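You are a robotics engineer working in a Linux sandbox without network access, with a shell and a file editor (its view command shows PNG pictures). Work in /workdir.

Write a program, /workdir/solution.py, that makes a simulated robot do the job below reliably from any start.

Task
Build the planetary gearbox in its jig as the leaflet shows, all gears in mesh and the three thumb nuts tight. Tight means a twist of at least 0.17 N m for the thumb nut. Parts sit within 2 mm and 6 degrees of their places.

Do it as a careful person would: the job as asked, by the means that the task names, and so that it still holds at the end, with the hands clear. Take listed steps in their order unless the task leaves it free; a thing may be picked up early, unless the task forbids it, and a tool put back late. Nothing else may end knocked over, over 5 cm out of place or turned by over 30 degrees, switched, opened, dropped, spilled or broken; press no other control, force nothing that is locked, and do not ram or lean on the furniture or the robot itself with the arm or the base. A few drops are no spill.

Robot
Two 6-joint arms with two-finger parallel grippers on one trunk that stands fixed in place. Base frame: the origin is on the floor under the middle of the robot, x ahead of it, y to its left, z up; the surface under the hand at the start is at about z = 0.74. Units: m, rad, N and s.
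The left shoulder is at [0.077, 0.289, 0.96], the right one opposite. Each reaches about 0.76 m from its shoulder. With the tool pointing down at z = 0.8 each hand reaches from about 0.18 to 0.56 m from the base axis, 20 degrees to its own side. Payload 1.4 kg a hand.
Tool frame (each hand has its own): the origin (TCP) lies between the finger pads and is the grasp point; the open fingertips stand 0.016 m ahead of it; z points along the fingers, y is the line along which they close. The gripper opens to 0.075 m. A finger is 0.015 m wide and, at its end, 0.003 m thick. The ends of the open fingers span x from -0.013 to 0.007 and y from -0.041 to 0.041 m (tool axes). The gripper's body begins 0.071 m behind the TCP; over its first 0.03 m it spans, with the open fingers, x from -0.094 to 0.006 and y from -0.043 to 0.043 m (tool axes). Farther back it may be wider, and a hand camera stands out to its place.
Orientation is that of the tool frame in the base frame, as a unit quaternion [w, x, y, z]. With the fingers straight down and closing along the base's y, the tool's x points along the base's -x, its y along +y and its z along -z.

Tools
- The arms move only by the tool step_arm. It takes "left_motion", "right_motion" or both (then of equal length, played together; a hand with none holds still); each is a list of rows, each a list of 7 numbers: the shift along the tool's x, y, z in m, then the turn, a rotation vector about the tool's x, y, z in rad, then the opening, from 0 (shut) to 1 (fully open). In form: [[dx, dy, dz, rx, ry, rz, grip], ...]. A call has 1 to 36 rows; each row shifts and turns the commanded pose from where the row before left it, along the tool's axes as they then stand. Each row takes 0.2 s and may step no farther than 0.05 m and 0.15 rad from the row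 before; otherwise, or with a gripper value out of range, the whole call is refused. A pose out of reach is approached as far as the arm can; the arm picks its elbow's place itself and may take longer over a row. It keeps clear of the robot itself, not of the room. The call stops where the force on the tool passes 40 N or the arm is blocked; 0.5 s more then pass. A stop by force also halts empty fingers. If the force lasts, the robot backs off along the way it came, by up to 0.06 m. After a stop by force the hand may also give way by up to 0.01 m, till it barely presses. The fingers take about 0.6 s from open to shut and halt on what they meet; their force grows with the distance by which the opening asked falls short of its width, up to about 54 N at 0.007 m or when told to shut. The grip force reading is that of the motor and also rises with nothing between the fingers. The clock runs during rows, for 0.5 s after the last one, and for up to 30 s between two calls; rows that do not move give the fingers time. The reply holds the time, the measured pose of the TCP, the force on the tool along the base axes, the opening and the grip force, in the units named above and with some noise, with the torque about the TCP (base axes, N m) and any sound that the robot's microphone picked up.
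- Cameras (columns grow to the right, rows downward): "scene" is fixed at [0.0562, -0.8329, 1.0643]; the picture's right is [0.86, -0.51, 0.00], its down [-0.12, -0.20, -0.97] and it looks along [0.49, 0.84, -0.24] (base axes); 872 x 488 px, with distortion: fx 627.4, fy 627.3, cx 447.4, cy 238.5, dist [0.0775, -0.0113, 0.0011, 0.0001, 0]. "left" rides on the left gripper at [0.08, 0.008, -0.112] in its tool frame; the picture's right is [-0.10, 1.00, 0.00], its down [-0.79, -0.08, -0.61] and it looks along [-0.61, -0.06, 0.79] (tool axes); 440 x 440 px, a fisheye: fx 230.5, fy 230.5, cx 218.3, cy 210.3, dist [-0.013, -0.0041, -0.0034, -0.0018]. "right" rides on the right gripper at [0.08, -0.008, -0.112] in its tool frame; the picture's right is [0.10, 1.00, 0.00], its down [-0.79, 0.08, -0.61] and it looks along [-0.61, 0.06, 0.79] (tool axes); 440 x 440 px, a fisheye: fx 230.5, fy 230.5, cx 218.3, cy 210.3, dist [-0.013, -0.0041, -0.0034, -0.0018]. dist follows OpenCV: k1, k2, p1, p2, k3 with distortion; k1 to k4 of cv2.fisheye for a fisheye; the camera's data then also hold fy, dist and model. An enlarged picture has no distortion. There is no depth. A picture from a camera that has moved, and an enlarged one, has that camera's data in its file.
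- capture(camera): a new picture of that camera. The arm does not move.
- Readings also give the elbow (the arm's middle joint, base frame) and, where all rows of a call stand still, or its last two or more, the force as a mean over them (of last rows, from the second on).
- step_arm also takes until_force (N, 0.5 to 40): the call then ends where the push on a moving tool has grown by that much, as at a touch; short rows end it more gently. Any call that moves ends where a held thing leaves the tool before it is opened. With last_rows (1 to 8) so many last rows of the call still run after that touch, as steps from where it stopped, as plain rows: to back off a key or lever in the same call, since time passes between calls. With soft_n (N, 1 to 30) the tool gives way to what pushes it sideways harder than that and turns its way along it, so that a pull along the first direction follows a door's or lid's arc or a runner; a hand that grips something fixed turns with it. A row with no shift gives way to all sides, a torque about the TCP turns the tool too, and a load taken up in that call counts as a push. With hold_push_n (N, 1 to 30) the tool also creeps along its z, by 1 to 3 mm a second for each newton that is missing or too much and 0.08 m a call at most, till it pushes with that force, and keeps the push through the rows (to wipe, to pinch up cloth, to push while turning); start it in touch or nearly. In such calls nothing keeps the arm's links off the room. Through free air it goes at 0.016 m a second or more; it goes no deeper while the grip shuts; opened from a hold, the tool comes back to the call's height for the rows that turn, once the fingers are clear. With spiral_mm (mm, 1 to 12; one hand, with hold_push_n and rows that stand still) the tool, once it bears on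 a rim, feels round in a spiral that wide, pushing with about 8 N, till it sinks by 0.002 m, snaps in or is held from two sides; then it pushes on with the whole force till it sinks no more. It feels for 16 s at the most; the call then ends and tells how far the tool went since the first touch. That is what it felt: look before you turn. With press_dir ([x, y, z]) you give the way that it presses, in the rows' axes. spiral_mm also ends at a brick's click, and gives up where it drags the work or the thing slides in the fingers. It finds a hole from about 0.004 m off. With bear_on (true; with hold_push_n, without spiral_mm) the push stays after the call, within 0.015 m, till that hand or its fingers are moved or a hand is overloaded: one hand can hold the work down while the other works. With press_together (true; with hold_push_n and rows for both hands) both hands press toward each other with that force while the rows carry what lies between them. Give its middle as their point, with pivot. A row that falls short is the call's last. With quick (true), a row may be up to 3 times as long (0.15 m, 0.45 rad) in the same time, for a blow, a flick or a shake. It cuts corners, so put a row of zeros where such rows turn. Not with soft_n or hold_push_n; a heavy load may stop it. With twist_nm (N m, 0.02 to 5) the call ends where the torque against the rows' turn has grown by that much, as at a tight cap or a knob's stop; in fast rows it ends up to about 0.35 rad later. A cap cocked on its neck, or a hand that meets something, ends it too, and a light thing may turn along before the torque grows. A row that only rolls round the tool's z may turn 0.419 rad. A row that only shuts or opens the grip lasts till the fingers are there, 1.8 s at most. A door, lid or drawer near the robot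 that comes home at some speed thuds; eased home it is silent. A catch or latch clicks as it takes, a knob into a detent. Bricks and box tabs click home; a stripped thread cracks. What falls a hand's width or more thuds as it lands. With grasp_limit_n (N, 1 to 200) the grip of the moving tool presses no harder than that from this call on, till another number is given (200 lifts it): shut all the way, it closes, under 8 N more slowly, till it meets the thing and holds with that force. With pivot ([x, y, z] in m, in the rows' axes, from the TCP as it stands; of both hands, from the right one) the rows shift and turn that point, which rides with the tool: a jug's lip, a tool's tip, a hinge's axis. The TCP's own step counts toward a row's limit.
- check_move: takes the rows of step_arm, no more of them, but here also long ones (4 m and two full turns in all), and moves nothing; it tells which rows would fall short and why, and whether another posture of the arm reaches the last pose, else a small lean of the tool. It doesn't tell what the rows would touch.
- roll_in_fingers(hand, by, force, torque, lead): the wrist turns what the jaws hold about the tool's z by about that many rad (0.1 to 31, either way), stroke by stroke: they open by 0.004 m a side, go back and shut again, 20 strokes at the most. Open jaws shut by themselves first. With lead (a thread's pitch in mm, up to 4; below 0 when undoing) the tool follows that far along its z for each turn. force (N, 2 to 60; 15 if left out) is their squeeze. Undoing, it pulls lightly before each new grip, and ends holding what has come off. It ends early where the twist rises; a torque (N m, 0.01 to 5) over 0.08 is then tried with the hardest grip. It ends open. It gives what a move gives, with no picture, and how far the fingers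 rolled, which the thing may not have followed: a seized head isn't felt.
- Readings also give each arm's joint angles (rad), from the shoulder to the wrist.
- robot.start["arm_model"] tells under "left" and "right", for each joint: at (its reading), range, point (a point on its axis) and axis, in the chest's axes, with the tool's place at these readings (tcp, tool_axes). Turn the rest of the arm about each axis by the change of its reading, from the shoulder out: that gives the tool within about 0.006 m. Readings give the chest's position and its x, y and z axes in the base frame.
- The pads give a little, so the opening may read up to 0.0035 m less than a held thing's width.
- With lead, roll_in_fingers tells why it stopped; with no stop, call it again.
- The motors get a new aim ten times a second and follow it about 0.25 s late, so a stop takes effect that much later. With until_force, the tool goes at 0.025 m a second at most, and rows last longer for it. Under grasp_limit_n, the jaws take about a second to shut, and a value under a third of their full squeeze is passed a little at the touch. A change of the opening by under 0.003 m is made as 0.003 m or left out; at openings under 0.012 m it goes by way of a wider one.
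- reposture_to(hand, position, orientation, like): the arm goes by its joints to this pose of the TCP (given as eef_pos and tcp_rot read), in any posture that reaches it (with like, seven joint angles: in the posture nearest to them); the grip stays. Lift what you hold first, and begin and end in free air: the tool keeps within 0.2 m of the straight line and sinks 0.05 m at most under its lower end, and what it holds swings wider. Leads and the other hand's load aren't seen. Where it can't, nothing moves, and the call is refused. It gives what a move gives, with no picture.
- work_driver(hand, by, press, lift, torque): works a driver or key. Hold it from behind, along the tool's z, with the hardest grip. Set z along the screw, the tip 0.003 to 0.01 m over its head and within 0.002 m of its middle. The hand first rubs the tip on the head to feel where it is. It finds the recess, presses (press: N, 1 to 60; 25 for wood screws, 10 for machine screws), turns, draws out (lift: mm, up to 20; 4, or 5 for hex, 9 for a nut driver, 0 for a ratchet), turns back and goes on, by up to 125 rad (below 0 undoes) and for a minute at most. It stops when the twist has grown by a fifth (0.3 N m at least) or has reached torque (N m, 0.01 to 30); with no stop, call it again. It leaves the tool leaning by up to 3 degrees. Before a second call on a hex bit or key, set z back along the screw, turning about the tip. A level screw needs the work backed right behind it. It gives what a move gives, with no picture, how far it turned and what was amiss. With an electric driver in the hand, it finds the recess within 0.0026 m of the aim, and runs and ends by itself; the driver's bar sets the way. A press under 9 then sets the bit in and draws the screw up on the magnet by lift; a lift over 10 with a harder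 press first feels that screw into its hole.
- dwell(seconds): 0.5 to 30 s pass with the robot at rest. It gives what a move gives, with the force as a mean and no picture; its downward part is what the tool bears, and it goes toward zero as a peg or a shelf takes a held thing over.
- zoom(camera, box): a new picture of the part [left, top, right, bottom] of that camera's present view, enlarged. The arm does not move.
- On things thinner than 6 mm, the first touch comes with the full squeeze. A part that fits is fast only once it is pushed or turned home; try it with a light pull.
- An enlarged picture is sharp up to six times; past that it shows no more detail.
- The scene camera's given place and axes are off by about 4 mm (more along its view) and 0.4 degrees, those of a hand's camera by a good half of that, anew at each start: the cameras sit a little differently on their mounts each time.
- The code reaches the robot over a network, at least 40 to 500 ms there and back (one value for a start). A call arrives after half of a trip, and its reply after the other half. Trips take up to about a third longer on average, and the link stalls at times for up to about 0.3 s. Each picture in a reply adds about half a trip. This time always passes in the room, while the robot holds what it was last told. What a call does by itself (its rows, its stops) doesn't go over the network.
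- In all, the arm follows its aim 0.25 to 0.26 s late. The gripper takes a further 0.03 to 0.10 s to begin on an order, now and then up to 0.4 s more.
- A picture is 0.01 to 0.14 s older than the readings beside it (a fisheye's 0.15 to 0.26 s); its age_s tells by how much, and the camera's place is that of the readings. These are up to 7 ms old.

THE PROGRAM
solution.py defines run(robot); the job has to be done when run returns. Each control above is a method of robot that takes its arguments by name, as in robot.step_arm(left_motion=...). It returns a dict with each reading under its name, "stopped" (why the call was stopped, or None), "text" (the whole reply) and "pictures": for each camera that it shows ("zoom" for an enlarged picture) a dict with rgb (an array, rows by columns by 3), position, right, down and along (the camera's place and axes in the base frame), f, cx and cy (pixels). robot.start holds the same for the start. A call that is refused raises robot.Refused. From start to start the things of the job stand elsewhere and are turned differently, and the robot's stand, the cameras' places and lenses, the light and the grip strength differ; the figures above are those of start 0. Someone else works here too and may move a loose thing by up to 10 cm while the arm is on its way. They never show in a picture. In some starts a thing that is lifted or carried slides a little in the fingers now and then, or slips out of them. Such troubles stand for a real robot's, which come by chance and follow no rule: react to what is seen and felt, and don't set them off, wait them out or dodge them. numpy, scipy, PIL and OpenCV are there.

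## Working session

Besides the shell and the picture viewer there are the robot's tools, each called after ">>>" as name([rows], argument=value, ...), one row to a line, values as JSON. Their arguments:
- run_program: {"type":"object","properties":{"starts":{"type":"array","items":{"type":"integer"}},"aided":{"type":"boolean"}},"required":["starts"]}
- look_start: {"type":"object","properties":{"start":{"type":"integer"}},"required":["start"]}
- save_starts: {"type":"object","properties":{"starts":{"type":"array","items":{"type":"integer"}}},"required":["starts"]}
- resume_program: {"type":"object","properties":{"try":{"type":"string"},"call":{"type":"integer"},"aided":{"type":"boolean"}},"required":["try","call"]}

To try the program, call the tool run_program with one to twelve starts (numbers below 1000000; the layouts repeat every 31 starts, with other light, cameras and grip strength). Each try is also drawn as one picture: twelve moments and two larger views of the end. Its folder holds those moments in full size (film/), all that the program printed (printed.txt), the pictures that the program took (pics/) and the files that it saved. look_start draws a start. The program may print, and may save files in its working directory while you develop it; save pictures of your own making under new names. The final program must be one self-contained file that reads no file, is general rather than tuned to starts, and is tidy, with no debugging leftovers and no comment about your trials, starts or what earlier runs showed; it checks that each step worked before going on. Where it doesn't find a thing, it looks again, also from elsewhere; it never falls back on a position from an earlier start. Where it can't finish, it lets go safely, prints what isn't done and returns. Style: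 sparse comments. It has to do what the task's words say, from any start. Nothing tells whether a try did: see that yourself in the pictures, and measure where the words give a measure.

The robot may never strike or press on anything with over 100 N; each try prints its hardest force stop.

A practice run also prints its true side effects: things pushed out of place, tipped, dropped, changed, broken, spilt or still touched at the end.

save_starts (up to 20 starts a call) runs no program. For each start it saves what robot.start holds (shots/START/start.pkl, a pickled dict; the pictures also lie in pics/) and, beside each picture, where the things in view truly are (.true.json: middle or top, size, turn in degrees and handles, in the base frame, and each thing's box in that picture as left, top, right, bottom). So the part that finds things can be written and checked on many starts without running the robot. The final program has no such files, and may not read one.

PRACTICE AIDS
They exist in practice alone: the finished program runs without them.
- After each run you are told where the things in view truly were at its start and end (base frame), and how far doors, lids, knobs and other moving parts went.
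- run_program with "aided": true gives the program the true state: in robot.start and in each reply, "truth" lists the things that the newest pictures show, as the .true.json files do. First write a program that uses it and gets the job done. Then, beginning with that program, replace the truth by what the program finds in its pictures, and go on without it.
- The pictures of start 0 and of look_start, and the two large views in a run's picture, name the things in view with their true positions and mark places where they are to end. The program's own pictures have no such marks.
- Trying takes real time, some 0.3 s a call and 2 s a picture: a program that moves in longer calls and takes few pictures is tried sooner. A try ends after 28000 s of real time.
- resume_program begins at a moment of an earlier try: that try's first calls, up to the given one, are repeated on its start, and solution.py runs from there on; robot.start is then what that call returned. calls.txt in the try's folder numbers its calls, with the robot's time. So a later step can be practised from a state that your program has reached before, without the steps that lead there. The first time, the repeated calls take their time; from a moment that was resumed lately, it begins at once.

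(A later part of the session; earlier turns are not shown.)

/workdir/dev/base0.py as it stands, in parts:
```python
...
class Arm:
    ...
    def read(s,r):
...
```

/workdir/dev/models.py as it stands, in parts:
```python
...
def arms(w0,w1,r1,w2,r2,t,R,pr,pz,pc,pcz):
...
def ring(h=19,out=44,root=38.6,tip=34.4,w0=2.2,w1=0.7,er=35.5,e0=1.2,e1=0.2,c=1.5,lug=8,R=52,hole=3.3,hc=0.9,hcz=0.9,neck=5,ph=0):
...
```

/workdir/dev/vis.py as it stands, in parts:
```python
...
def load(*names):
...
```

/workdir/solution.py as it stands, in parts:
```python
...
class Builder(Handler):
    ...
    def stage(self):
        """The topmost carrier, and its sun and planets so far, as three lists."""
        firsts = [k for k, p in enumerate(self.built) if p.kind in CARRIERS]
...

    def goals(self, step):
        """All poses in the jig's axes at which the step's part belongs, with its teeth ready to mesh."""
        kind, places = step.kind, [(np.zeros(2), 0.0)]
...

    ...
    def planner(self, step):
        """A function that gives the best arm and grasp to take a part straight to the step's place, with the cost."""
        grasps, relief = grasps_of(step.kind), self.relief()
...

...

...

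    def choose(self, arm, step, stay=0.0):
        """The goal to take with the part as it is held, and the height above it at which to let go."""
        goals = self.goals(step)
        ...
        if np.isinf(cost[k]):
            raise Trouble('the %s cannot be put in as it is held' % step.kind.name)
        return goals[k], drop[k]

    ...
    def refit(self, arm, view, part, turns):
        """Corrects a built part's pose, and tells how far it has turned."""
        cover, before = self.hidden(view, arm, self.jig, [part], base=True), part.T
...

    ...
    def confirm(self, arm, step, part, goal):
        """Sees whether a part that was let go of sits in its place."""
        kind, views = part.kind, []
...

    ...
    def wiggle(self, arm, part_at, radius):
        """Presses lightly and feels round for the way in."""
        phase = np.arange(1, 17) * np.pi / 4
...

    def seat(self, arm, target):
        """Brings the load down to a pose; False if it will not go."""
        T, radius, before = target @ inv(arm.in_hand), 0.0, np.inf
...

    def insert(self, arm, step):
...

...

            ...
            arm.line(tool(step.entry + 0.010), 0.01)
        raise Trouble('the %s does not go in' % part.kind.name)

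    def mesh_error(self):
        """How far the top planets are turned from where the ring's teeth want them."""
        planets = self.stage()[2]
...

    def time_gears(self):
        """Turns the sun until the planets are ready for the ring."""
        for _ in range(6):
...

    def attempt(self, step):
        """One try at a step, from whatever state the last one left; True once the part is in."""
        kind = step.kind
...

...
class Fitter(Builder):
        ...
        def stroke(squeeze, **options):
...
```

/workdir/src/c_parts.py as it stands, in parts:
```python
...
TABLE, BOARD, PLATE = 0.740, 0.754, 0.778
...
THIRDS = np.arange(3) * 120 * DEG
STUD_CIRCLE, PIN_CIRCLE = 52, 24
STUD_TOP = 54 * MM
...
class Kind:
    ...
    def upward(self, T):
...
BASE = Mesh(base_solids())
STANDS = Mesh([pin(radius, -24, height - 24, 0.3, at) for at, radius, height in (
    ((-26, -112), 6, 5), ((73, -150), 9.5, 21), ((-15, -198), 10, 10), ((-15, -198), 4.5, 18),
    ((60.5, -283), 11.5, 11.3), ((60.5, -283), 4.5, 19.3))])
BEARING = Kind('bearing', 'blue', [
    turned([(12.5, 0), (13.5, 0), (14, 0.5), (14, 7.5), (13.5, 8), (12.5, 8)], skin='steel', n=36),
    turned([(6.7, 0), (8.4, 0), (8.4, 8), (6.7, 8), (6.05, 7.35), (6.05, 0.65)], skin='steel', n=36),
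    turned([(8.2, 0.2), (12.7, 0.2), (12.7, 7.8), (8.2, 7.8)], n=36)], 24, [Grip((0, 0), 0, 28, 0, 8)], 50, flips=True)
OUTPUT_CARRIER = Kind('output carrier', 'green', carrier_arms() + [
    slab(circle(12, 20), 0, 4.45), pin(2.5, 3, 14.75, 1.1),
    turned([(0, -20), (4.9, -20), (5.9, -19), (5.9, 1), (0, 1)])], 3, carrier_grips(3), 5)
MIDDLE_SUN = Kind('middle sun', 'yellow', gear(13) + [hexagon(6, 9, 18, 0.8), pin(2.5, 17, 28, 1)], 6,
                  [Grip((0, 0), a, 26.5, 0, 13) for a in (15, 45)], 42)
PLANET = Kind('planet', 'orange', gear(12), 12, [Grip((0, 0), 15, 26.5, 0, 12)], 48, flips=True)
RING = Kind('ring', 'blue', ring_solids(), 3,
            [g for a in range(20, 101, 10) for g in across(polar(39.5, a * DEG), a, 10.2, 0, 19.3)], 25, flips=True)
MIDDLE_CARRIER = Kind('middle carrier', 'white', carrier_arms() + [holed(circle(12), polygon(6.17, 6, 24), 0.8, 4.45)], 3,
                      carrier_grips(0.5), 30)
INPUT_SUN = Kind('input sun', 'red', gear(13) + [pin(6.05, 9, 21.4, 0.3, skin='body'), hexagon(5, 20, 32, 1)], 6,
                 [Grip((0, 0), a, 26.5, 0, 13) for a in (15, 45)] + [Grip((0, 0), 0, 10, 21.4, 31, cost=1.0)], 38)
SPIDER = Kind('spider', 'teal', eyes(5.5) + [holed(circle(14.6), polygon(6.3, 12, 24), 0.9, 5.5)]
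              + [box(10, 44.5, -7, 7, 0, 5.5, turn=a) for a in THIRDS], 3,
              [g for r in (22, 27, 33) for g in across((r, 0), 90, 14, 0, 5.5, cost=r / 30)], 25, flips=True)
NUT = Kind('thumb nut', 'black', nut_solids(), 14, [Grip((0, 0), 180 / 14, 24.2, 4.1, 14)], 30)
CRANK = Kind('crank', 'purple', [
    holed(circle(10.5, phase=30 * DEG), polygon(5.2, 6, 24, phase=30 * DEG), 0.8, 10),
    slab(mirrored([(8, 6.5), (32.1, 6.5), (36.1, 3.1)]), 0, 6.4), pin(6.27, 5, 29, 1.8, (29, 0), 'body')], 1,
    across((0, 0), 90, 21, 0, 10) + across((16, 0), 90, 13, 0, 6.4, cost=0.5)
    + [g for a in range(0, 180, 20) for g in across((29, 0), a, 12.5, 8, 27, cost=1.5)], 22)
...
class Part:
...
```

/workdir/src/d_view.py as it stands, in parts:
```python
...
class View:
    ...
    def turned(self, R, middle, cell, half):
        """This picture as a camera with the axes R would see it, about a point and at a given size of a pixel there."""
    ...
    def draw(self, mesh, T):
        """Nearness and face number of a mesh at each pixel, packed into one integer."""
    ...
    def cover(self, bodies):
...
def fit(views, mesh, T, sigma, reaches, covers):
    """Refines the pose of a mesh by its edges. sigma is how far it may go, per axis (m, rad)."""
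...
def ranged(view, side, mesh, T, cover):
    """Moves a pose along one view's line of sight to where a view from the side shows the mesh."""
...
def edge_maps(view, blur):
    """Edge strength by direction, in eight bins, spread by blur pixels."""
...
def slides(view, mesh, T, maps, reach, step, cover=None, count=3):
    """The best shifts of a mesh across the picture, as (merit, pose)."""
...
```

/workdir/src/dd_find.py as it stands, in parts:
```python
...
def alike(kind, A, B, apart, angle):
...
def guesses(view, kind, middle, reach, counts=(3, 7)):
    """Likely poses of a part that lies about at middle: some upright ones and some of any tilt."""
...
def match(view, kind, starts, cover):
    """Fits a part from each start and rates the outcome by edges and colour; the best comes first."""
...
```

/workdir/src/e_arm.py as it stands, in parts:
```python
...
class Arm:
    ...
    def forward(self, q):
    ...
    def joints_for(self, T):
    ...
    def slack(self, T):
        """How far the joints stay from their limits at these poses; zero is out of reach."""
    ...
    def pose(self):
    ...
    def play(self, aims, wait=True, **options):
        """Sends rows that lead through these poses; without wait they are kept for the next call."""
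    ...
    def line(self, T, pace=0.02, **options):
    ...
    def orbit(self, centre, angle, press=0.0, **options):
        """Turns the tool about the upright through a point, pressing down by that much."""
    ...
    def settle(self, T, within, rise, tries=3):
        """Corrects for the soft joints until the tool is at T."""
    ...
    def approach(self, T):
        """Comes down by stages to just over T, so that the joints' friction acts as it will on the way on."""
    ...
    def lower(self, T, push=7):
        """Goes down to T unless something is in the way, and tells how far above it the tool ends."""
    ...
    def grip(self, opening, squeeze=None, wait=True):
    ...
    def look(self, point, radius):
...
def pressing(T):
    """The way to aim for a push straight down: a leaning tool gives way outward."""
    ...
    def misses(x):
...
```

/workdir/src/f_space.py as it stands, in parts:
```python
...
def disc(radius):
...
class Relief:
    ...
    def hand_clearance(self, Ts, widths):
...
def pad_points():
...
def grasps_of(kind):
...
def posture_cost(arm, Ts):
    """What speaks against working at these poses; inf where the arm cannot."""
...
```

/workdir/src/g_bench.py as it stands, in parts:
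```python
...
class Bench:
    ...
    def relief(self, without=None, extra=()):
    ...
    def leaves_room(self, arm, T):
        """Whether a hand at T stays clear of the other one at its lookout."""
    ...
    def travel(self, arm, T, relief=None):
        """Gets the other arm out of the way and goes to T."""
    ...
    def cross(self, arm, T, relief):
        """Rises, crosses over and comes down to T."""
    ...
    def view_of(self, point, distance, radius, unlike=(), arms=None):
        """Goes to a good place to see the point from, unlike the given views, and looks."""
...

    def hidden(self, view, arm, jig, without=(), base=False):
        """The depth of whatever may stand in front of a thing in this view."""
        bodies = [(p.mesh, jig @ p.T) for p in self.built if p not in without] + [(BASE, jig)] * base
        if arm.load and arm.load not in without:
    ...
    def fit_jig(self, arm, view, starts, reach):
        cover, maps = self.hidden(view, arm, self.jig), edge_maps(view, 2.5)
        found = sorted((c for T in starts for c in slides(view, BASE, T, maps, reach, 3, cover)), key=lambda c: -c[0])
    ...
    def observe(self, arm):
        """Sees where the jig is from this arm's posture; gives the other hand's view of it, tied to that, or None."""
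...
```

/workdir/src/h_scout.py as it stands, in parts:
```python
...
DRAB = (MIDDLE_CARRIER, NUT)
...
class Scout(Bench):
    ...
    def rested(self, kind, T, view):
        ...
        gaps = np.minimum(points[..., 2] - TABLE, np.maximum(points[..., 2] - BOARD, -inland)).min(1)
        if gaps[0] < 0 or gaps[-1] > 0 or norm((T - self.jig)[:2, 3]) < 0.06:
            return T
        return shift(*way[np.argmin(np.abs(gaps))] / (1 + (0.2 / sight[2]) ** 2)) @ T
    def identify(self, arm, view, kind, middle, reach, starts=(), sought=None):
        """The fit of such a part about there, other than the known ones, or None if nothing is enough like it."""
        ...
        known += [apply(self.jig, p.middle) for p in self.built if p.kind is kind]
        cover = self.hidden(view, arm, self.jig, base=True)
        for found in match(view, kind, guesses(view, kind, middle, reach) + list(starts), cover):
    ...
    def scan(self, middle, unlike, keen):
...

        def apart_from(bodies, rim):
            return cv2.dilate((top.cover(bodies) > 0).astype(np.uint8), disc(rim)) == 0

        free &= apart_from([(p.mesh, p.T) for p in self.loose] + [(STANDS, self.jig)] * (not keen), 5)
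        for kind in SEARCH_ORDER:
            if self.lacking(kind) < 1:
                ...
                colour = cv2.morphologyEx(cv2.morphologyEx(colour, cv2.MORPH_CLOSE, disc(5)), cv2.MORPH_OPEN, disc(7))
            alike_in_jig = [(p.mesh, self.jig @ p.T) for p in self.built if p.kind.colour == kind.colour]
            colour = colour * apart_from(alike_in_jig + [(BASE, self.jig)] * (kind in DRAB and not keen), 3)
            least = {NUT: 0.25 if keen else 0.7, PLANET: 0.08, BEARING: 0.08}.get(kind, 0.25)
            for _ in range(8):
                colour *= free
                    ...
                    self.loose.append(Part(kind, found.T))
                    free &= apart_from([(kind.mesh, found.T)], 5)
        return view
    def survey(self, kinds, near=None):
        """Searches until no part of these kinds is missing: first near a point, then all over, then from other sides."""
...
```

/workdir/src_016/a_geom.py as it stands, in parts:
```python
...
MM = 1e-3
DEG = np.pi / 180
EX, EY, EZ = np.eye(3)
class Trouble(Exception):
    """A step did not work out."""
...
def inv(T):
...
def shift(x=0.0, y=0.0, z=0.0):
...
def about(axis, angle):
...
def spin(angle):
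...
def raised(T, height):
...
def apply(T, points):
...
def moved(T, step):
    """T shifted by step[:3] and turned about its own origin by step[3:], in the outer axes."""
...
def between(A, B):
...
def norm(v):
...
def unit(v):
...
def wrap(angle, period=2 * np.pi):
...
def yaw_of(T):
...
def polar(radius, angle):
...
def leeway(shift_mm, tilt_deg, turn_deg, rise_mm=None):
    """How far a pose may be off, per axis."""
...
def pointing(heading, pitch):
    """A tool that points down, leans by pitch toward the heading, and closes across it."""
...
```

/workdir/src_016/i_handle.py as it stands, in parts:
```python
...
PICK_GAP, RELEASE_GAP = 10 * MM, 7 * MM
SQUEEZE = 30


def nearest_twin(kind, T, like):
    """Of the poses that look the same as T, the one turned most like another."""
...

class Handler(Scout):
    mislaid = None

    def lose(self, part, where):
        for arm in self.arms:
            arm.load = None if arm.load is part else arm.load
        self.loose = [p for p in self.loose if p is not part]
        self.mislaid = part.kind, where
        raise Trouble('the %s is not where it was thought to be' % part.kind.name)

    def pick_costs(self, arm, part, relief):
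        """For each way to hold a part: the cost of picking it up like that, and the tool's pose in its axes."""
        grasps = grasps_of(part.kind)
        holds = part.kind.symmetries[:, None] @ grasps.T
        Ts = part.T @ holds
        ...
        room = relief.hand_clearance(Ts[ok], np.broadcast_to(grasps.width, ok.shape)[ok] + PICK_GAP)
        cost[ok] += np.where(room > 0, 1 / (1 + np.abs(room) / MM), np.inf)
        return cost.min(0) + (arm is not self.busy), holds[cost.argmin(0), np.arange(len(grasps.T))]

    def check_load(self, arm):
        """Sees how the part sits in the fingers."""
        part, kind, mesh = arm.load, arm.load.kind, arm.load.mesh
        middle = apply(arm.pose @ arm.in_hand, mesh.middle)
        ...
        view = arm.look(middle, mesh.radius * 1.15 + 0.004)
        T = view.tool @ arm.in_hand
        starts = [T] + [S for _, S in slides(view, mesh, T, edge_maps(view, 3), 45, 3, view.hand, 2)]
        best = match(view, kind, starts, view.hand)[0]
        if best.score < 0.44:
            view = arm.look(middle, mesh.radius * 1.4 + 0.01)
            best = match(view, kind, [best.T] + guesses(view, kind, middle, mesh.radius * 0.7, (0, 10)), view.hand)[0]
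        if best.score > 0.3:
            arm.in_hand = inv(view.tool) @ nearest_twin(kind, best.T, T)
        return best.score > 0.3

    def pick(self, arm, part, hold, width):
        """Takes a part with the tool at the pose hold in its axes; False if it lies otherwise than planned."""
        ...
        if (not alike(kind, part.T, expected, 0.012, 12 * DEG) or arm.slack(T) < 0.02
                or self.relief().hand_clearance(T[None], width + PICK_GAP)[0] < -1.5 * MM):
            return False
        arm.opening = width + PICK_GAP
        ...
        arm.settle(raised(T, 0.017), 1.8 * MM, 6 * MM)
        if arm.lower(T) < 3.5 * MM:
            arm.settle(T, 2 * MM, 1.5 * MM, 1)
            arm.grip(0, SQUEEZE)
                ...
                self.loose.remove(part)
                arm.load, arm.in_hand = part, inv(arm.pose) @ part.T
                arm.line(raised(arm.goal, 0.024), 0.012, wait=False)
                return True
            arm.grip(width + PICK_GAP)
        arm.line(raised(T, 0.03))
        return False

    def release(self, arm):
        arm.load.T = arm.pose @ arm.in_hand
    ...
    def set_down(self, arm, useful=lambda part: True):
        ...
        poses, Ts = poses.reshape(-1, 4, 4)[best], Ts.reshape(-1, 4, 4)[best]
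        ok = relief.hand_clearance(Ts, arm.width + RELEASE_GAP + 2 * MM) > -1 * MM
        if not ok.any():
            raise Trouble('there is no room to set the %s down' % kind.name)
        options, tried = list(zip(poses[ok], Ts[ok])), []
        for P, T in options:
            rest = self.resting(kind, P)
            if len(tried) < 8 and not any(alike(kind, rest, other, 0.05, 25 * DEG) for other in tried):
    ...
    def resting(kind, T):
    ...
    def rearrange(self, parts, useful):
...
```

```bash
cd /workdir && python - <<'EOF'
def sub(path, old, new):
    s=open(path).read()
    assert s.count(old)==1, (path, s.count(old), old)
    open(path,'w').write(s.replace(old,new))
P='src/h_scout.py'
sub(P,'''        if gaps[0] < 0 or gaps[-1] > 0 or norm((T - self.jig)[:2, 3]) < 0.06:
''','''        if gaps[0] < 0 or gaps[-1] > 0 or norm((T - self.jig)[:2, 3]) < 0.06 or kind in (MIDDLE_CARRIER, SPIDER):
''')
sub(P,'''        def apart_from(bodies, rim):
            return cv2.dilate((top.cover(bodies) > 0).astype(np.uint8), disc(rim)) == 0

        free &= apart_from([(p.mesh, p.T) for p in self.loose] + [(STANDS, self.jig)] * (not keen), 5)
''','''        def apart_from(cover, rim):
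            return cv2.dilate((cover > 0).astype(np.uint8), disc(rim)) == 0

        free &= apart_from(top.cover([(p.mesh, p.T) for p in self.loose]), 5)
        fixture = top.cover([(STANDS, self.jig)]) + jig * ((levels < PLATE + 0.004) | (not keen))
''')
sub(P,'''            alike_in_jig = [(p.mesh, self.jig @ p.T) for p in self.built if p.kind.colour == kind.colour]
            colour = colour * apart_from(alike_in_jig + [(BASE, self.jig)] * (kind in DRAB and not keen), 3)
            least = {NUT: 0.25 if keen else 0.7, PLANET: 0.08, BEARING: 0.08}.get(kind, 0.25)
''','''            alike_in_jig = top.cover([(p.mesh, self.jig @ p.T) for p in self.built if p.kind.colour == kind.colour])
            colour = colour * apart_from(alike_in_jig + fixture * (kind in DRAB), 3)
            least = {NUT: 0.25 if keen else 0.6, PLANET: 0.08, BEARING: 0.08}.get(kind, 0.25)
''')
sub(P,"free &= apart_from([(kind.mesh, found.T)], 5)","free &= apart_from(top.draw(kind.mesh, found.T), 5)")

P='src/i_handle.py'
sub(P,"SQUEEZE = 30\n","SQUEEZE = 45\n")
sub(P,'''class Handler(Scout):
    mislaid = None

    def lose(self, part, where):
        for arm in self.arms:
            arm.load = None if arm.load is part else arm.load
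        self.loose = [p for p in self.loose if p is not part]
        self.mislaid = part.kind, where
        raise Trouble('the %s is not where it was thought to be' % part.kind.name)
''','''class Handler(Scout):
    def __init__(self, robot):
        super().__init__(robot)
        self.mislaid, self.misses, self.daring = None, [], 0.0

    def lose(self, part, where, around=0.0):
        """Forgets where a part is, and those around it, so that they are looked for again."""
        for arm in self.arms:
            arm.load = None if arm.load is part else arm.load
        lost = [part] + [p for p in self.loose if norm(p.middle - where) < around]
        self.loose, self.built = ([p for p in parts if p not in lost] for parts in (self.loose, self.built))
        self.mislaid = {p.kind for p in lost}, where
        raise Trouble('the %s is not where it was thought to be' % part.kind.name)
''')
sub(P,'''        cost[ok] += np.where(room > 0, 1 / (1 + np.abs(room) / MM), np.inf)
''','''        cost[ok] += np.where(room > -self.daring, 1 / (1 + room.clip(0) / MM) - room.clip(max=0) / MM, np.inf)
        for T in self.misses:
            cost[ok] += 3 * (norm(between(Ts[ok], T) / leeway(8, 20, 20)) < 1)
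''')
sub(P,'''    def check_load(self, arm):
        """Sees how the part sits in the fingers."""
''','''    def check_load(self, arm, side=None):
        """Sees how the part sits in the fingers."""
''')
sub(P,'''        T = view.tool @ arm.in_hand
        starts = [T] + [S for _, S in slides(view, mesh, T, edge_maps(view, 3), 45, 3, view.hand, 2)]
        best = match(view, kind, starts, view.hand)[0]
        if best.score < 0.44:
            view = arm.look(middle, mesh.radius * 1.4 + 0.01)
            best = match(view, kind, [best.T] + guesses(view, kind, middle, mesh.radius * 0.7, (0, 10)), view.hand)[0]
        if best.score > 0.3:
            arm.in_hand = inv(view.tool) @ nearest_twin(kind, best.T, T)
        return best.score > 0.3
''','''        T, cover = view.tool @ arm.in_hand, self.hidden(view, arm, [part], base=True)
        starts = [T] + [S for _, S in slides(view, mesh, T, edge_maps(view, 3), 45, 3, cover, 2)]
        best = match(view, kind, starts, cover)[0]
        if best.score < 0.4:
            view = arm.look(middle, mesh.radius * 1.4 + 0.01)
            starts = [best.T] + guesses(view, kind, middle, mesh.radius * 0.7, (0, 10))
            best = match(view, kind, starts, self.hidden(view, arm, [part], base=True))[0]
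        if best.score > 0.3:
            arm.in_hand = inv(view.tool) @ nearest_twin(kind, self.placed(arm, view, side, part, best.T), T)

    def placed(self, arm, view, side, part, T):
        """The pose of a part that the hand's camera shows at T, bettered by the other hand's view if there is one."""
        return ranged(view, side, part.mesh, T, self.hidden(side, arm, [part], base=True)) if side else T
''')
sub(P,'''                or self.relief().hand_clearance(T[None], width + PICK_GAP)[0] < -1.5 * MM):
''','''                or self.relief().hand_clearance(T[None], width + PICK_GAP)[0] < -1.5 * MM - self.daring):
''')
sub(P,'''        if arm.lower(T) < 3.5 * MM:
''','''        if arm.lower(T) < 3.5 * MM + self.daring:
''')
sub(P,'''                arm.load, arm.in_hand = part, inv(arm.pose) @ part.T
''','''                arm.load, arm.in_hand, self.daring = part, inv(arm.pose) @ part.T, 0.0
''')
sub(P,'''        arm.line(raised(T, 0.03))
        return False
''','''        arm.line(raised(T, 0.03))
        self.misses.append(T)
        self.lose(part, part.middle, 0.1)
''')
sub(P,'''        ok = relief.hand_clearance(Ts, arm.width + RELEASE_GAP + 2 * MM) > -1 * MM
        if not ok.any():
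            raise Trouble('there is no room to set the %s down' % kind.name)
        options, tried = list(zip(poses[ok], Ts[ok])), []
        for P, T in options:
''','''        drops = np.maximum(-1 * MM - relief.hand_clearance(Ts, arm.width + RELEASE_GAP + 2 * MM), 0)
        order = np.argsort(cost.ravel()[best] + drops / (0.7 * MM))
        options, tried = [(raised(poses[k], drops[k]), raised(Ts[k], drops[k])) for k in order if drops[k] < 0.012], []
        if not options:
            raise Trouble('there is no room to set the %s down' % kind.name)
        for P, T in options[:300]:
''')
for f in ('g_bench','h_scout','j_build','k_nuts'):
    p='src/%s.py'%f; s=open(p).read()
    s=s.replace("def hidden(self, view, arm, jig, without=(), base=False):","def hidden(self, view, arm, without=(), base=False):")
    s=s.replace("bodies = [(p.mesh, jig @ p.T) for p in self.built if p not in without] + [(BASE, jig)] * base","bodies = [(p.mesh, self.jig @ p.T) for p in self.built if p not in without] + [(BASE, self.jig)] * base")
    s=s.replace("self.hidden(view, arm, self.jig)","self.hidden(view, arm)").replace("self.hidden(view, arm, self.jig, ","self.hidden(view, arm, ")
    open(p,'w').write(s)
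EOF
sed -n '/def set_down/,$p' src/i_handle.py
```

```text
    def set_down(self, arm, useful=lambda part: True):
        """Puts the load on a free spot, as upright as the hand can get it, and so that it is useful if that can be."""
        part, kind, relief = arm.load, arm.load.kind, self.relief()
        self.cross(arm, raised(arm.goal, max(0.0, 0.012 - self.clear(arm, arm.goal[None], relief)[0])), relief)
        self.check_load(arm)
        spots = self.free_spots(kind.mesh.radius + 0.018, relief)
        spots = spots if len(spots) else self.free_spots(kind.mesh.radius * 0.8 + 0.004, relief)
        headings, pitches = np.meshgrid(np.arange(-180, 180, 20) * DEG, np.arange(-55, 66, 4) * DEG)
        R = pointing(headings.ravel(), pitches.ravel()) @ arm.in_hand[:3, :3]
        centred = -R @ kind.mesh.middle
        centred[:, 2] = 0.5 * MM - (kind.mesh.points @ R[:, 2].T).min(0)
        poses = pose(R, spots[:, None] + centred)
        Ts = poses @ inv(arm.in_hand)
        cost = 0.4 * posture_cost(arm, Ts) + tilt_cost(kind, poses) + 3 * norm(spots - arm.pose[:3, 3])[:, None] + 0.1 * np.arange(len(spots))[:, None]
        best = np.flatnonzero(np.isfinite(cost))
        best = best[np.argsort(cost.ravel()[best])][:2500]
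        poses, Ts = poses.reshape(-1, 4, 4)[best], Ts.reshape(-1, 4, 4)[best]
        drops = np.maximum(-1 * MM - relief.hand_clearance(Ts, arm.width + RELEASE_GAP + 2 * MM), 0)
        order = np.argsort(cost.ravel()[best] + drops / (0.7 * MM))
        options, tried = [(raised(poses[k], drops[k]), raised(Ts[k], drops[k])) for k in order if drops[k] < 0.012], []
        if not options:
            raise Trouble('there is no room to set the %s down' % kind.name)
        for P, T in options[:300]:
            rest = self.resting(kind, P)
            if len(tried) < 8 and not any(alike(kind, rest, other, 0.05, 25 * DEG) for other in tried):
                tried.append(rest)
                if useful(Part(kind, rest)):
                    break
        else:
            P, T = options[0]
        self.travel(arm, raised(T, 0.012), relief)
        self.check_load(arm)
        T = raised(T, apply(P, kind.mesh.points)[:, 2].min() - apply(T @ arm.in_hand, kind.mesh.points)[:, 2].min())
        arm.lower(raised(T, -4 * MM), 3)
        self.release(arm)
        rest = Part(kind, self.resting(kind, P))
        found = self.identify(arm, arm.look(rest.middle, kind.mesh.radius * 1.4 + 0.012), kind, rest.middle, kind.mesh.radius * 0.8, [rest.T])
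        if not found:
            self.lose(part, rest.middle)
        self.loose.append(Part(kind, found.T))

    @staticmethod
    def resting(kind, T):
        """Where a part comes to lie that is let go of at T."""
        T = kind.upward(T)
        if tilt_of(T) > kind.steady:
            return T
        R, middle = aligning(T[:3, 2], EZ) @ T[:3, :3], apply(T, kind.mesh.middle)
        return pose(R, np.r_[(middle - R @ kind.mesh.middle)[:2], apply(T, kind.mesh.points)[:, 2].min() - kind.bottom])

    def rearrange(self, parts, useful):
        """Picks one of the parts up in any way and sets it down better; False if none can be picked up."""
        relief, options = self.relief(), []
        for part, arm in itertools.product(parts, self.arms):
            grasps = grasps_of(part.kind)
            cost, holds = self.pick_costs(arm, part, relief)
            pitches = pose(pointing(0, np.arange(-36, 49, 4) * DEG))[:, None] @ inv(grasps.T)
            cost = cost + tilt_cost(part.kind, pitches).min(0)
            k = np.argmin(cost)
            options.append((cost[k], arm, part, holds[k], grasps.width[k]))
        cost, arm, *how = min(options, key=lambda o: o[0])
        if np.isfinite(cost) and self.pick(arm, *how):
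            self.set_down(arm, useful)
        return np.isfinite(cost)
```

```bash
cd /workdir && python - <<'EOF'
def sub(path, old, new):
    s=open(path).read()
    assert s.count(old)==1, (path, s.count(old), old)
    open(path,'w').write(s.replace(old,new))
P='src/i_handle.py'
sub(P,'''        order = np.argsort(cost.ravel()[best] + drops / (0.7 * MM))
        options, tried = [(raised(poses[k], drops[k]), raised(Ts[k], drops[k])) for k in order if drops[k] < 0.012], []
        if not options:
            raise Trouble('there is no room to set the %s down' % kind.name)
        for P, T in options[:300]:
            rest = self.resting(kind, P)
            if len(tried) < 8 and not any(alike(kind, rest, other, 0.05, 25 * DEG) for other in tried):
                tried.append(rest)
                if useful(Part(kind, rest)):
                    break
        else:
            P, T = options[0]
        self.travel(arm, raised(T, 0.012), relief)
        self.check_load(arm)
        T = raised(T, apply(P, kind.mesh.points)[:, 2].min() - apply(T @ arm.in_hand, kind.mesh.points)[:, 2].min())
        arm.lower(raised(T, -4 * MM), 3)
        self.release(arm)
        rest = Part(kind, self.resting(kind, P))
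''','''        order, tried = [k for k in np.argsort(cost.ravel()[best] + drops / (0.7 * MM)) if drops[k] < 0.015], []
        if not order:
            raise Trouble('there is no room to set the %s down' % kind.name)
        for k in order[:400]:
            rest = self.resting(kind, poses[k])
            if len(tried) < 8 and not any(alike(kind, rest, other, 0.05, 25 * DEG) for other in tried):
                tried.append(rest)
                if useful(Part(kind, rest)):
                    break
        else:
            k = order[0]
        self.travel(arm, raised(Ts[k], drops[k] + 0.012), relief)
        self.check_load(arm)
        planned, actual = (apply(P, kind.mesh.points)[:, 2].min() for P in (poses[k], Ts[k] @ arm.in_hand))
        for _ in range(2):
            if arm.lower(raised(Ts[k], planned - actual + drops[k] - 3 * MM), 4) < 6 * MM:
                break
        self.release(arm)
        rest = Part(kind, self.resting(kind, poses[k]))
''')
EOF
cat > src/j_build.py <<'EOF'


# ---------------------------------------------------------------- putting parts in

class Step:
    """A part to put in: its height in the jig, and from there up: its first fit, its free height, its longest fall."""

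    def __init__(self, kind, height, entry, drop, free=None, turn=0):
        self.kind, self.height, self.entry, self.drop = kind, height * MM, entry * MM, drop * MM
        self.hover, self.turn = ((free or entry) + 9) * MM, turn * DEG


STEPS = ([Step(BEARING, -6, 6, 3.5), Step(OUTPUT_CARRIER, 2, 20, 8), Step(MIDDLE_SUN, 7.3, 9.5, 4)]
         + [Step(PLANET, 7.25, 13, 6.5)] * 3
         + [Step(RING, 0, 54, 11), Step(MIDDLE_CARRIER, 20.7, 4.6, 1, free=14.6), Step(INPUT_SUN, 25.1, 10.2, 4)]
         + [Step(PLANET, 25.3, 12.8, 6.5)] * 3
         + [Step(RING, 19.3, 34.7, 8.5), Step(SPIDER, 39.1, 18, 4)]
         + [Step(NUT, 50.9, 3.1, 0, turn=-110)] * 3
         + [Step(CRANK, 46.5, 10.6, 3)])
CARRIERS, SUNS = (OUTPUT_CARRIER, MIDDLE_CARRIER), (MIDDLE_SUN, INPUT_SUN)
TOOTH = 30 * DEG
DIRECT = 14      # the highest cost at which a part is put in without a regrasp


def levelled(T, height):
    return pose(about(EZ, yaw_of(T)), (*T[:2, 3], height))


def in_place(kind, T, goal, below, above):
    off = between(goal, nearest_twin(kind, T, goal))
    return norm(off[:2]) < (6 if kind is PLANET else 2.5) * MM and -below < off[2] < above and norm(off[3:5]) < 4.5 * DEG


class Builder(Handler):
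    def latest(self, kinds):
        return [p for p in self.built if p.kind in kinds][-1]

    def stage(self):
        """The topmost carrier, and its sun and planets so far, as three lists."""
        firsts = [k for k, p in enumerate(self.built) if p.kind in CARRIERS]
        parts = self.built[firsts[-1]:] if firsts else []
        return [[p for p in parts if p.kind in kinds] for kinds in (CARRIERS, SUNS, [PLANET])]

    def goals(self, step):
        """All poses in the jig's axes at which the step's part belongs, with its teeth ready to mesh."""
        kind, places = step.kind, [(np.zeros(2), 0.0)]
        if kind is OUTPUT_CARRIER:
            places = [(np.zeros(2), a * DEG) for a in range(0, 120, 10)]
        elif kind in SUNS:
            carrier = self.latest(CARRIERS)
            places = [(carrier.T[:2, 3] / 2, 4 * yaw_of(carrier.T) + a) for a in (0, TOOTH)]
        elif kind is MIDDLE_CARRIER:
            sun = self.latest(SUNS)
            places = [(sun.T[:2, 3] / 2, yaw_of(sun.T) + a * DEG) for a in (0, 60)]
        elif kind is CRANK:
            places = [(np.zeros(2), yaw_of(self.latest(SUNS).T) + a * DEG) for a in range(30, 390, 60)]
        elif kind is NUT:
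            places = [(polar(STUD_CIRCLE * MM, a), 0.0) for a in THIRDS]
        elif kind is PLANET:
            carrier, sun = self.latest(CARRIERS), self.latest(SUNS)
            places = [(carrier.T[:2, 3] + polar(PIN_CIRCLE * MM, a), 2 * a - yaw_of(sun.T) + TOOTH / 2)
                      for a in yaw_of(carrier.T) + THIRDS]
        poses = [pose(about(EZ, a), (*at, step.height)) for at, a in places]
        poses = [T for T in poses if not any(p.kind is kind and norm(p.T[:3, 3] - T[:3, 3]) < 0.012 for p in self.built)]
        return (np.array(poses)[:, None] @ kind.turns).reshape(-1, 4, 4)

    def place_costs(self, arm, step, goals, holds, widths, relief, spare=0.0):
        """For each goal and hold: the cost of letting go there, and how far above it the hand has to stop."""
        cost, drop = np.zeros((2, len(goals), len(holds)))
        for turn in np.unique(np.linspace(0, step.turn, 3)):
            Ts = (self.jig @ goals @ spin(turn))[:, None] @ holds
            cost = np.maximum(cost, 1.5 * posture_cost(arm, Ts))
            ok = np.isfinite(cost)
            room = relief.hand_clearance(Ts[ok], np.broadcast_to(widths, ok.shape)[ok] + RELEASE_GAP)
            drop[ok] = np.maximum(drop[ok], 0.3 * MM - room)
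        return cost + np.where(drop <= step.drop + spare, drop / (2.5 * MM), np.inf), drop

    def planner(self, step):
        """A function that gives the best arm and grasp to take a part straight to the step's place, with the cost."""
        grasps, relief, goals = grasps_of(step.kind), self.relief(), self.goals(step)
        placing = [self.place_costs(arm, step, goals, grasps.T, grasps.width, relief)[0].min(0) for arm in self.arms]

        def plan(part):
            options, around = [], relief if part in self.loose else self.relief(extra=[part])
            for arm, cost in zip(self.arms, placing):
                picking, holds = self.pick_costs(arm, part, around)
                cost = np.where(grasps.lifts_off, picking + cost, np.inf)
                k = np.argmin(cost)
                options.append((cost[k], arm, part, holds[k], grasps.width[k]))
            return min(options, key=lambda o: o[0])

        return plan

    def choose(self, arm, step, stay=0.0):
        """The goal to take with the part as it is held, and the height above it at which to let go."""
        goals, hold = self.goals(step), inv(arm.in_hand)
        goals = np.concatenate([goals, goals @ step.kind.over]) if step.kind.flips else goals
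        cost, drop = self.place_costs(arm, step, goals, hold[None], arm.width + 1.5 * MM, self.relief(), 1.5 * MM)
        k = np.argmin(cost[:, 0] + stay * norm(between(self.jig @ goals @ hold, arm.pose) * (40, 40, 0, 3, 3, 3)))
        if np.isinf(cost[k, 0]):
            raise Trouble('the %s cannot be put in as it is held' % step.kind.name)
        return goals[k], drop[k, 0]

    # seeing how things stand in the jig

    def refit(self, arm, views, part, turns):
        """Corrects a built part's pose, and tells how far it has turned."""
        covers, before = [self.hidden(view, arm, [part], base=True) for view in views], part.T
        fits = [fit(views, part.mesh, self.jig @ part.T @ spin(a * DEG), leeway(1, 0.5, 10, 0.15), (10, 6, 3), covers) for a in turns]
        best = max(fits, key=lambda f: f.score)
        if best.score > 0.33 and best.count > 30:
            part.T = levelled(inv(self.jig) @ best.T, before[2, 3])
        return wrap(yaw_of(part.T) - yaw_of(before))

    def review(self, arm, side):
        """Sees how the parts of the top stage are turned."""
        carrier, sun, planets = self.stage()
        if not carrier:
            return
        views = [arm.look(apply(self.jig @ carrier[0].T, EZ * 0.013), 0.043)] + [side] * bool(side)
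        for part in sun:
            turn = self.refit(arm, views, part, range(-20, 31, 10))
            for planet in planets:
                planet.T = planet.T @ spin(-turn)
        if self.built[-1].kind in (SPIDER, NUT):
            return
        covers = [self.hidden(view, arm, carrier + planets, base=True) for view in views]

        def turned_by(angle):
            return [spin(angle) @ p.T @ spin(angle * (p.kind is PLANET)) for p in carrier + planets]

        def score(angle):
            parts = list(zip(carrier + planets, turned_by(angle)))[-3:]
            return np.mean([fit(views, p.mesh, self.jig @ T, leeway(1, 0.3, 3), (6, 3), covers).score for p, T in parts])

        if score(0) < 0.32:
            for part, T in zip(carrier + planets, turned_by(max(np.arange(-60, 60, 5) * DEG, key=score))):
                part.T = T
        for part in planets:
            self.refit(arm, views, part, (-8, 0, 8))
        if planets:
            slip = [wrap(np.arctan2(*p.T[1::-1, 3]) - yaw_of(carrier[0].T), THIRDS[1]) for p in planets]
            carrier[0].T = carrier[0].T @ spin(np.mean(slip))
        self.refit(arm, views, carrier[0], (0,) if planets else (-6, 0, 6))

    def confirm(self, arm, step, part, goal):
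        """Sees whether a part that was let go of sits in its place."""
        kind, views = part.kind, []
        for _ in range(3):
            if views:
                arm, _ = self.view_of(apply(self.jig @ goal, kind.mesh.middle), 0.17 + kind.mesh.radius, 0.06, views)
            side, middle = self.observe(arm), apply(self.jig @ goal, kind.mesh.middle)
            views.append(arm.look(middle, kind.mesh.radius * 1.25 + 0.008))
            starts = [raised(self.jig @ goal, h * MM) for h in (0, 3.5, 7, 12)]
            found = self.identify(arm, views[-1], kind, middle, kind.mesh.radius * 0.4 + 0.004, starts)
            if found:
                part.T = self.placed(arm, views[-1], side, part, found.T)
                T = nearest_twin(kind, inv(self.jig) @ part.T, goal)
                if in_place(kind, T, goal, 5 * MM, 2 * MM):
                    part.T = levelled(T, step.height)
                    self.built.append(part)
                    return True
                if len(views) > 1:
                    self.loose.append(part)
                    return False
        self.lose(part, middle)

    # the moves

    def wiggle(self, arm, part_at, radius):
        """Presses lightly and feels round for the way in."""
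        large, phase = arm.load.mesh.radius > 0.05, np.arange(1, 17) * np.pi / 4
        size = np.interp(np.arange(1, 17), (0, 2, 13, 16), (0, 1, 1, 0))
        swing = size * np.sin(phase * 0.8) * (1.2 if large else 8) * DEG
        steps = np.c_[polar(size * radius, phase), np.zeros((16, 3)), swing]
        steps[:, :3] += pressing(arm.pose) * (3.5 if large else 5) * MM
        arm.play(arm.forward(arm.joints_for(moved(part_at, steps) @ inv(arm.in_hand))))

    def seat(self, arm, target, radius):
        """Brings the load down to a pose; False if it will not go."""
        T, before = target @ inv(arm.in_hand), np.inf
        for _ in range(4):
            height = arm.lower(T)
            if height < 1.6 * MM or height > before - 1.5 * MM or arm.width < 3 * MM:
                break
            self.wiggle(arm, raised(target, height), radius)
            before = height
        return height < 1.6 * MM and arm.width > 3 * MM

    def on_course(self, arm, target):
        """Sees whether the load has come along to a pose, and has not been pushed round in the fingers."""
        self.check_load(arm, self.observe(arm))
        return in_place(arm.load.kind, inv(self.jig) @ arm.pose @ arm.in_hand, target, 6 * MM, 2.8 * MM)

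    def insert(self, arm, step):
        part = arm.load
        goal, drop = self.choose(arm, step)

        def tool(height):
            return raised(self.jig @ goal @ inv(arm.in_hand), height)

        self.travel(arm, tool(step.hover))
        for radius in np.array([1.5, 2, 2.5, 3, 3.5]) * MM:
            side = self.observe(arm)
            self.check_load(arm, side)
            self.review(arm, side)
            goal, drop = self.choose(arm, step, 1.0)
            if norm(between(tool(step.hover), arm.pose) / leeway(12, 8, 12)) > 1:
                self.travel(arm, tool(step.hover))
                continue
            inward = shift(*-0.7 * MM * arm.pose[:3, 2] * (1, 1, 0))
            halfway = raised(goal, max(drop, step.entry - 0.011))
            arm.approach(inward @ tool(step.entry))
            if (self.seat(arm, inward @ self.jig @ halfway, radius) and self.on_course(arm, halfway)
                    and self.seat(arm, raised(self.jig @ goal, drop), radius)):
                if step.turn:
                    arm.orbit((self.jig @ goal)[:3, 3], step.turn, 5 * MM, twist_nm=TWIST_STOP)
                self.release(arm)
                return self.confirm(arm, step, part, step.kind.upward(goal))
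            arm.line(raised(arm.goal, tool(step.hover)[2, 3] - arm.goal[2, 3]), 0.01)
        raise Trouble('the %s does not go in' % part.kind.name)

    def mesh_error(self):
        """How far the top planets are turned from where the ring's teeth want them."""
        planets = self.stage()[2]
        middle = np.mean([p.T[:2, 3] for p in planets], 0)
        errors = [yaw_of(p.T) + 2 * np.arctan2(*(p.T[:2, 3] - middle)[::-1]) - TOOTH / 2 for p in planets]
        return np.angle(np.exp(12j * np.array(errors)).sum()) / 12

    def time_gears(self):
        """Turns the sun until the planets are ready for the ring."""
        for turns in range(8):
            arm, _ = self.view_of(apply(self.jig, EZ * 0.025), 0.2, 0.06)
            self.review(arm, self.observe(arm))
            error = self.mesh_error()
            if abs(error) < (6 + turns / 2) * DEG:
                return
            sun = self.jig @ self.latest(SUNS).T
            holds = pose(pointing(np.arange(0, 360, 30)[:, None] * DEG, np.arange(0, 50, 7) * DEG)).reshape(-1, 4, 4)
            Ts = sun @ shift(z=0.025) @ holds @ shift(z=-0.011)
            costs = [posture_cost(a, Ts) + posture_cost(a, moved(Ts, np.r_[np.zeros(5), error])) for a in self.arms]
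            which, k = np.unravel_index(np.argmin(costs), np.shape(costs))
            arm = self.arms[which]
            arm.opening = 0.03
            self.travel(arm, raised(Ts[k], 0.015))
            arm.line(Ts[k], 0.006)
            arm.settle(Ts[k], 1 * MM, 2 * MM)
            arm.grip(0, 12)
            arm.orbit(sun[:3, 3], error, turn=0.04)
            arm.grip(0.03, wait=False)
            arm.line(raised(arm.goal, 0.03))

    def attempt(self, step):
        """One try at a step, from whatever state the last one left; True once the part is in."""
        kind = step.kind
        for arm in self.arms:
            if arm.load:
                self.set_down(arm, lambda part: part.kind is not kind or self.planner(step)(part)[0] < DIRECT)
        if self.mislaid:
            (lost, where), self.mislaid = self.mislaid, None
            self.survey(lost, where)
        if not any(p.kind is kind for p in self.loose):
            self.survey([kind])
        parts = [p for p in self.loose if p.kind is kind]
        if not parts:
            raise Trouble('the %s is not to be found' % kind.name)
        if kind is RING and all(norm((p.T - self.jig)[:2, 3]) > 0.08 for p in parts):
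            self.time_gears()
        plan = self.planner(step)
        cost, arm, *how = min(map(plan, parts), key=lambda o: o[0])
        if cost >= DIRECT and self.rearrange(parts, lambda part: plan(part)[0] < DIRECT):
            return False
        if np.isfinite(cost):
            return self.pick(arm, *how) and self.insert(arm, step)
        beside = [p for p in self.loose if p not in parts and norm(p.middle - parts[0].middle) < p.mesh.radius + 0.045]
        if not (beside and self.rearrange(beside, lambda part: True)):
            self.daring += 2 * MM
            self.lose(parts[0], parts[0].middle)
        return False

    def put_in(self, step):
        reason = 'the %s cannot be got hold of the right way' % step.kind.name
        for _ in range(16):
            try:
                if self.attempt(step):
                    return
            except Trouble as trouble:
                reason = str(trouble)
        raise Trouble(reason)
EOF
cat > src/k_nuts.py <<'EOF'


# ---------------------------------------------------------------- the thumb nuts

NUT_SEAT, NUT_WIDTH, NUT_OPEN = 44.6 * MM, 23.4 * MM, 37 * MM
THREAD = 1 * MM / (2 * np.pi)
TWIST_STOP = 0.22      # N m: ends a fast stroke
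TIGHT = 0.33           # N m as read, of which up to 0.1 is the joints' friction


def nut_hold(pitch):
    """The tool's pose in a nut's axes with the pads on its knob."""
    R = pointing(0, pitch)
    touch = pad_points() @ R.T
    lift = 4.2 * MM - touch[:, 2].min()
    return pose(R, (-touch[touch[:, 2] + lift < NUT.top, 0].mean(), 0, lift))


class Fitter(Builder):
    def __init__(self, robot):
        super().__init__(robot)
        self.tight = []

    def stroke_plan(self, nut):
        """The arm and grasp that turn a nut farthest at a time, and the first and last heading of a stroke."""
        relief, options = self.relief(nut), []
        seated = pose(p=apply(self.jig, np.r_[nut.T[:2, 3], NUT_SEAT]))
        for arm, pitch in itertools.product(self.arms, np.arange(7, 57, 7) * DEG):
            headings = np.arctan2(*(seated[:3, 3] - arm.shoulder)[1::-1]) + np.arange(-104, 105, 4) * DEG
            Ts = seated @ spin(headings) @ nut_hold(pitch)
            ok = (arm.slack(Ts) > 0.12) & (arm.slack(raised(Ts, 0.04)) > 0.04) & [self.leaves_room(arm, T) for T in Ts]
            ok[ok] = relief.hand_clearance(Ts[ok], NUT_OPEN + 4 * MM) > 1 * MM
            for low, high in np.flatnonzero(np.diff(np.r_[0, ok, 0])).reshape(-1, 2):
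                first, last = headings[high - 1], headings[low]
                options.append((first - last - 1.5 * pitch + 0.2 * (arm is self.busy), arm, nut_hold(pitch), first, last))
        if not options:
            raise Trouble('a thumb nut is out of reach')
        return max(options, key=lambda o: o[0])[1:]

    def gauge(self, arm, nut):
        """Sees how high a nut stands on its stud."""
        side = self.observe(arm)
        views = [arm.look(apply(self.jig, nut.middle), 0.022)] + [side] * bool(side)
        covers = [self.hidden(view, arm, [nut], base=True) for view in views]
        starts = [raised(self.jig @ nut.T, h * MM) @ spin(a * DEG) for h in (0.7, -0.7) for a in (0, 9, 17)]
        best = max((fit(views, nut.mesh, T, leeway(0.4, 1, 10, 1.5), (9, 5, 3), covers) for T in starts), key=lambda f: f.score)
        if best.score > 0.3:
            nut.T[2, 3] = np.clip((inv(self.jig) @ best.T)[2, 3], NUT_SEAT - 0.5 * MM, STUD_TOP - 3 * MM)

    def tighten(self, arm, axis, room):
        """Turns a gripped nut in small steps until it is tight; False if it turns freely or the room runs out."""
        twists = []
        for _ in range(min(int(room / (2.5 * DEG)), 24)):
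            arm.orbit(axis, -2.5 * DEG, ease=False)
            twists.append((arm.torque + np.cross(arm.pose[:3, 3] - axis, arm.force))[2])
            if min(twists[-2:]) > TIGHT - 0.04 and np.mean(twists[-2:]) > TIGHT and len(twists) > 1:
                return True
            if len(twists) > 5 and np.mean(twists[-3:]) < 0.11:
                break
        return False

    def screw(self, nut, down=False):
        """Runs a nut down stroke by stroke, unless it is down already, and tightens it."""
        arm, hold, first, last = self.stroke_plan(nut)
        middle = (first + last) / 2

        def axis():
            return apply(self.jig, nut.T[:3, 3])

        def tool(heading):
            return pose(about(EZ, heading), axis()) @ hold

        def heading_now():
            return middle + wrap(yaw_of(arm.goal @ inv(hold)) - middle)

        start = min(first, middle + 30 * DEG) if down else first
        arm.opening = NUT_OPEN
        self.travel(arm, raised(tool(start), 0.018))
        for _ in range(36):
            self.gauge(arm, nut)
            arm.line(tool(start), 0.008, ease=False, until_force=15)
            arm.settle(tool(start), 0.8 * MM, 1.2 * MM)
            arm.grip(0, SQUEEZE)
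            gripped, height = abs(arm.width - NUT_WIDTH) < 3 * MM, nut.T[2, 3] - NUT_SEAT
            done = gripped and down and height < 2 * MM and self.tighten(arm, axis(), start - last)
            if done or not gripped:
                break
            if down and height >= 2 * MM:
                down = False
            arm.orbit(axis(), last - heading_now(), (4 if height > 5 * MM else 1.5) * MM, turn=0.145, ease=False, twist_nm=TWIST_STOP)
            nut.T[2, 3] -= 0.8 * THREAD * (start - heading_now())
            down = bool(arm.stopped)
            start = min(first, max(heading_now(), middle) + 30 * DEG) if down else first
            arm.grip(NUT_OPEN, wait=False)
            arm.line(tool(heading_now()), ease=False, wait=False)
            arm.orbit(axis(), start - heading_now(), turn=0.145)
        arm.grip(NUT_OPEN, wait=False)
        arm.line(raised(arm.goal, 0.03), 0.012)
        if not gripped:
            self.lose(nut, axis())
        if not done:
            raise Trouble('a thumb nut does not get tight')

    def attempt(self, step):
        """A nut's step is done once the nut is tight; after the last one, all are tried again."""
        if step.kind is not NUT:
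            return super().attempt(step)
        if all(p in self.tight for p in self.built if p.kind is NUT) and not super().attempt(step):
            return False
        nut = self.latest([NUT])
        nut.T[:2, 3] = unit(nut.T[:2, 3]) * STUD_CIRCLE * MM
        self.screw(nut)
        self.tight.append(nut)
        return True
EOF
```

```text
(no output)
```

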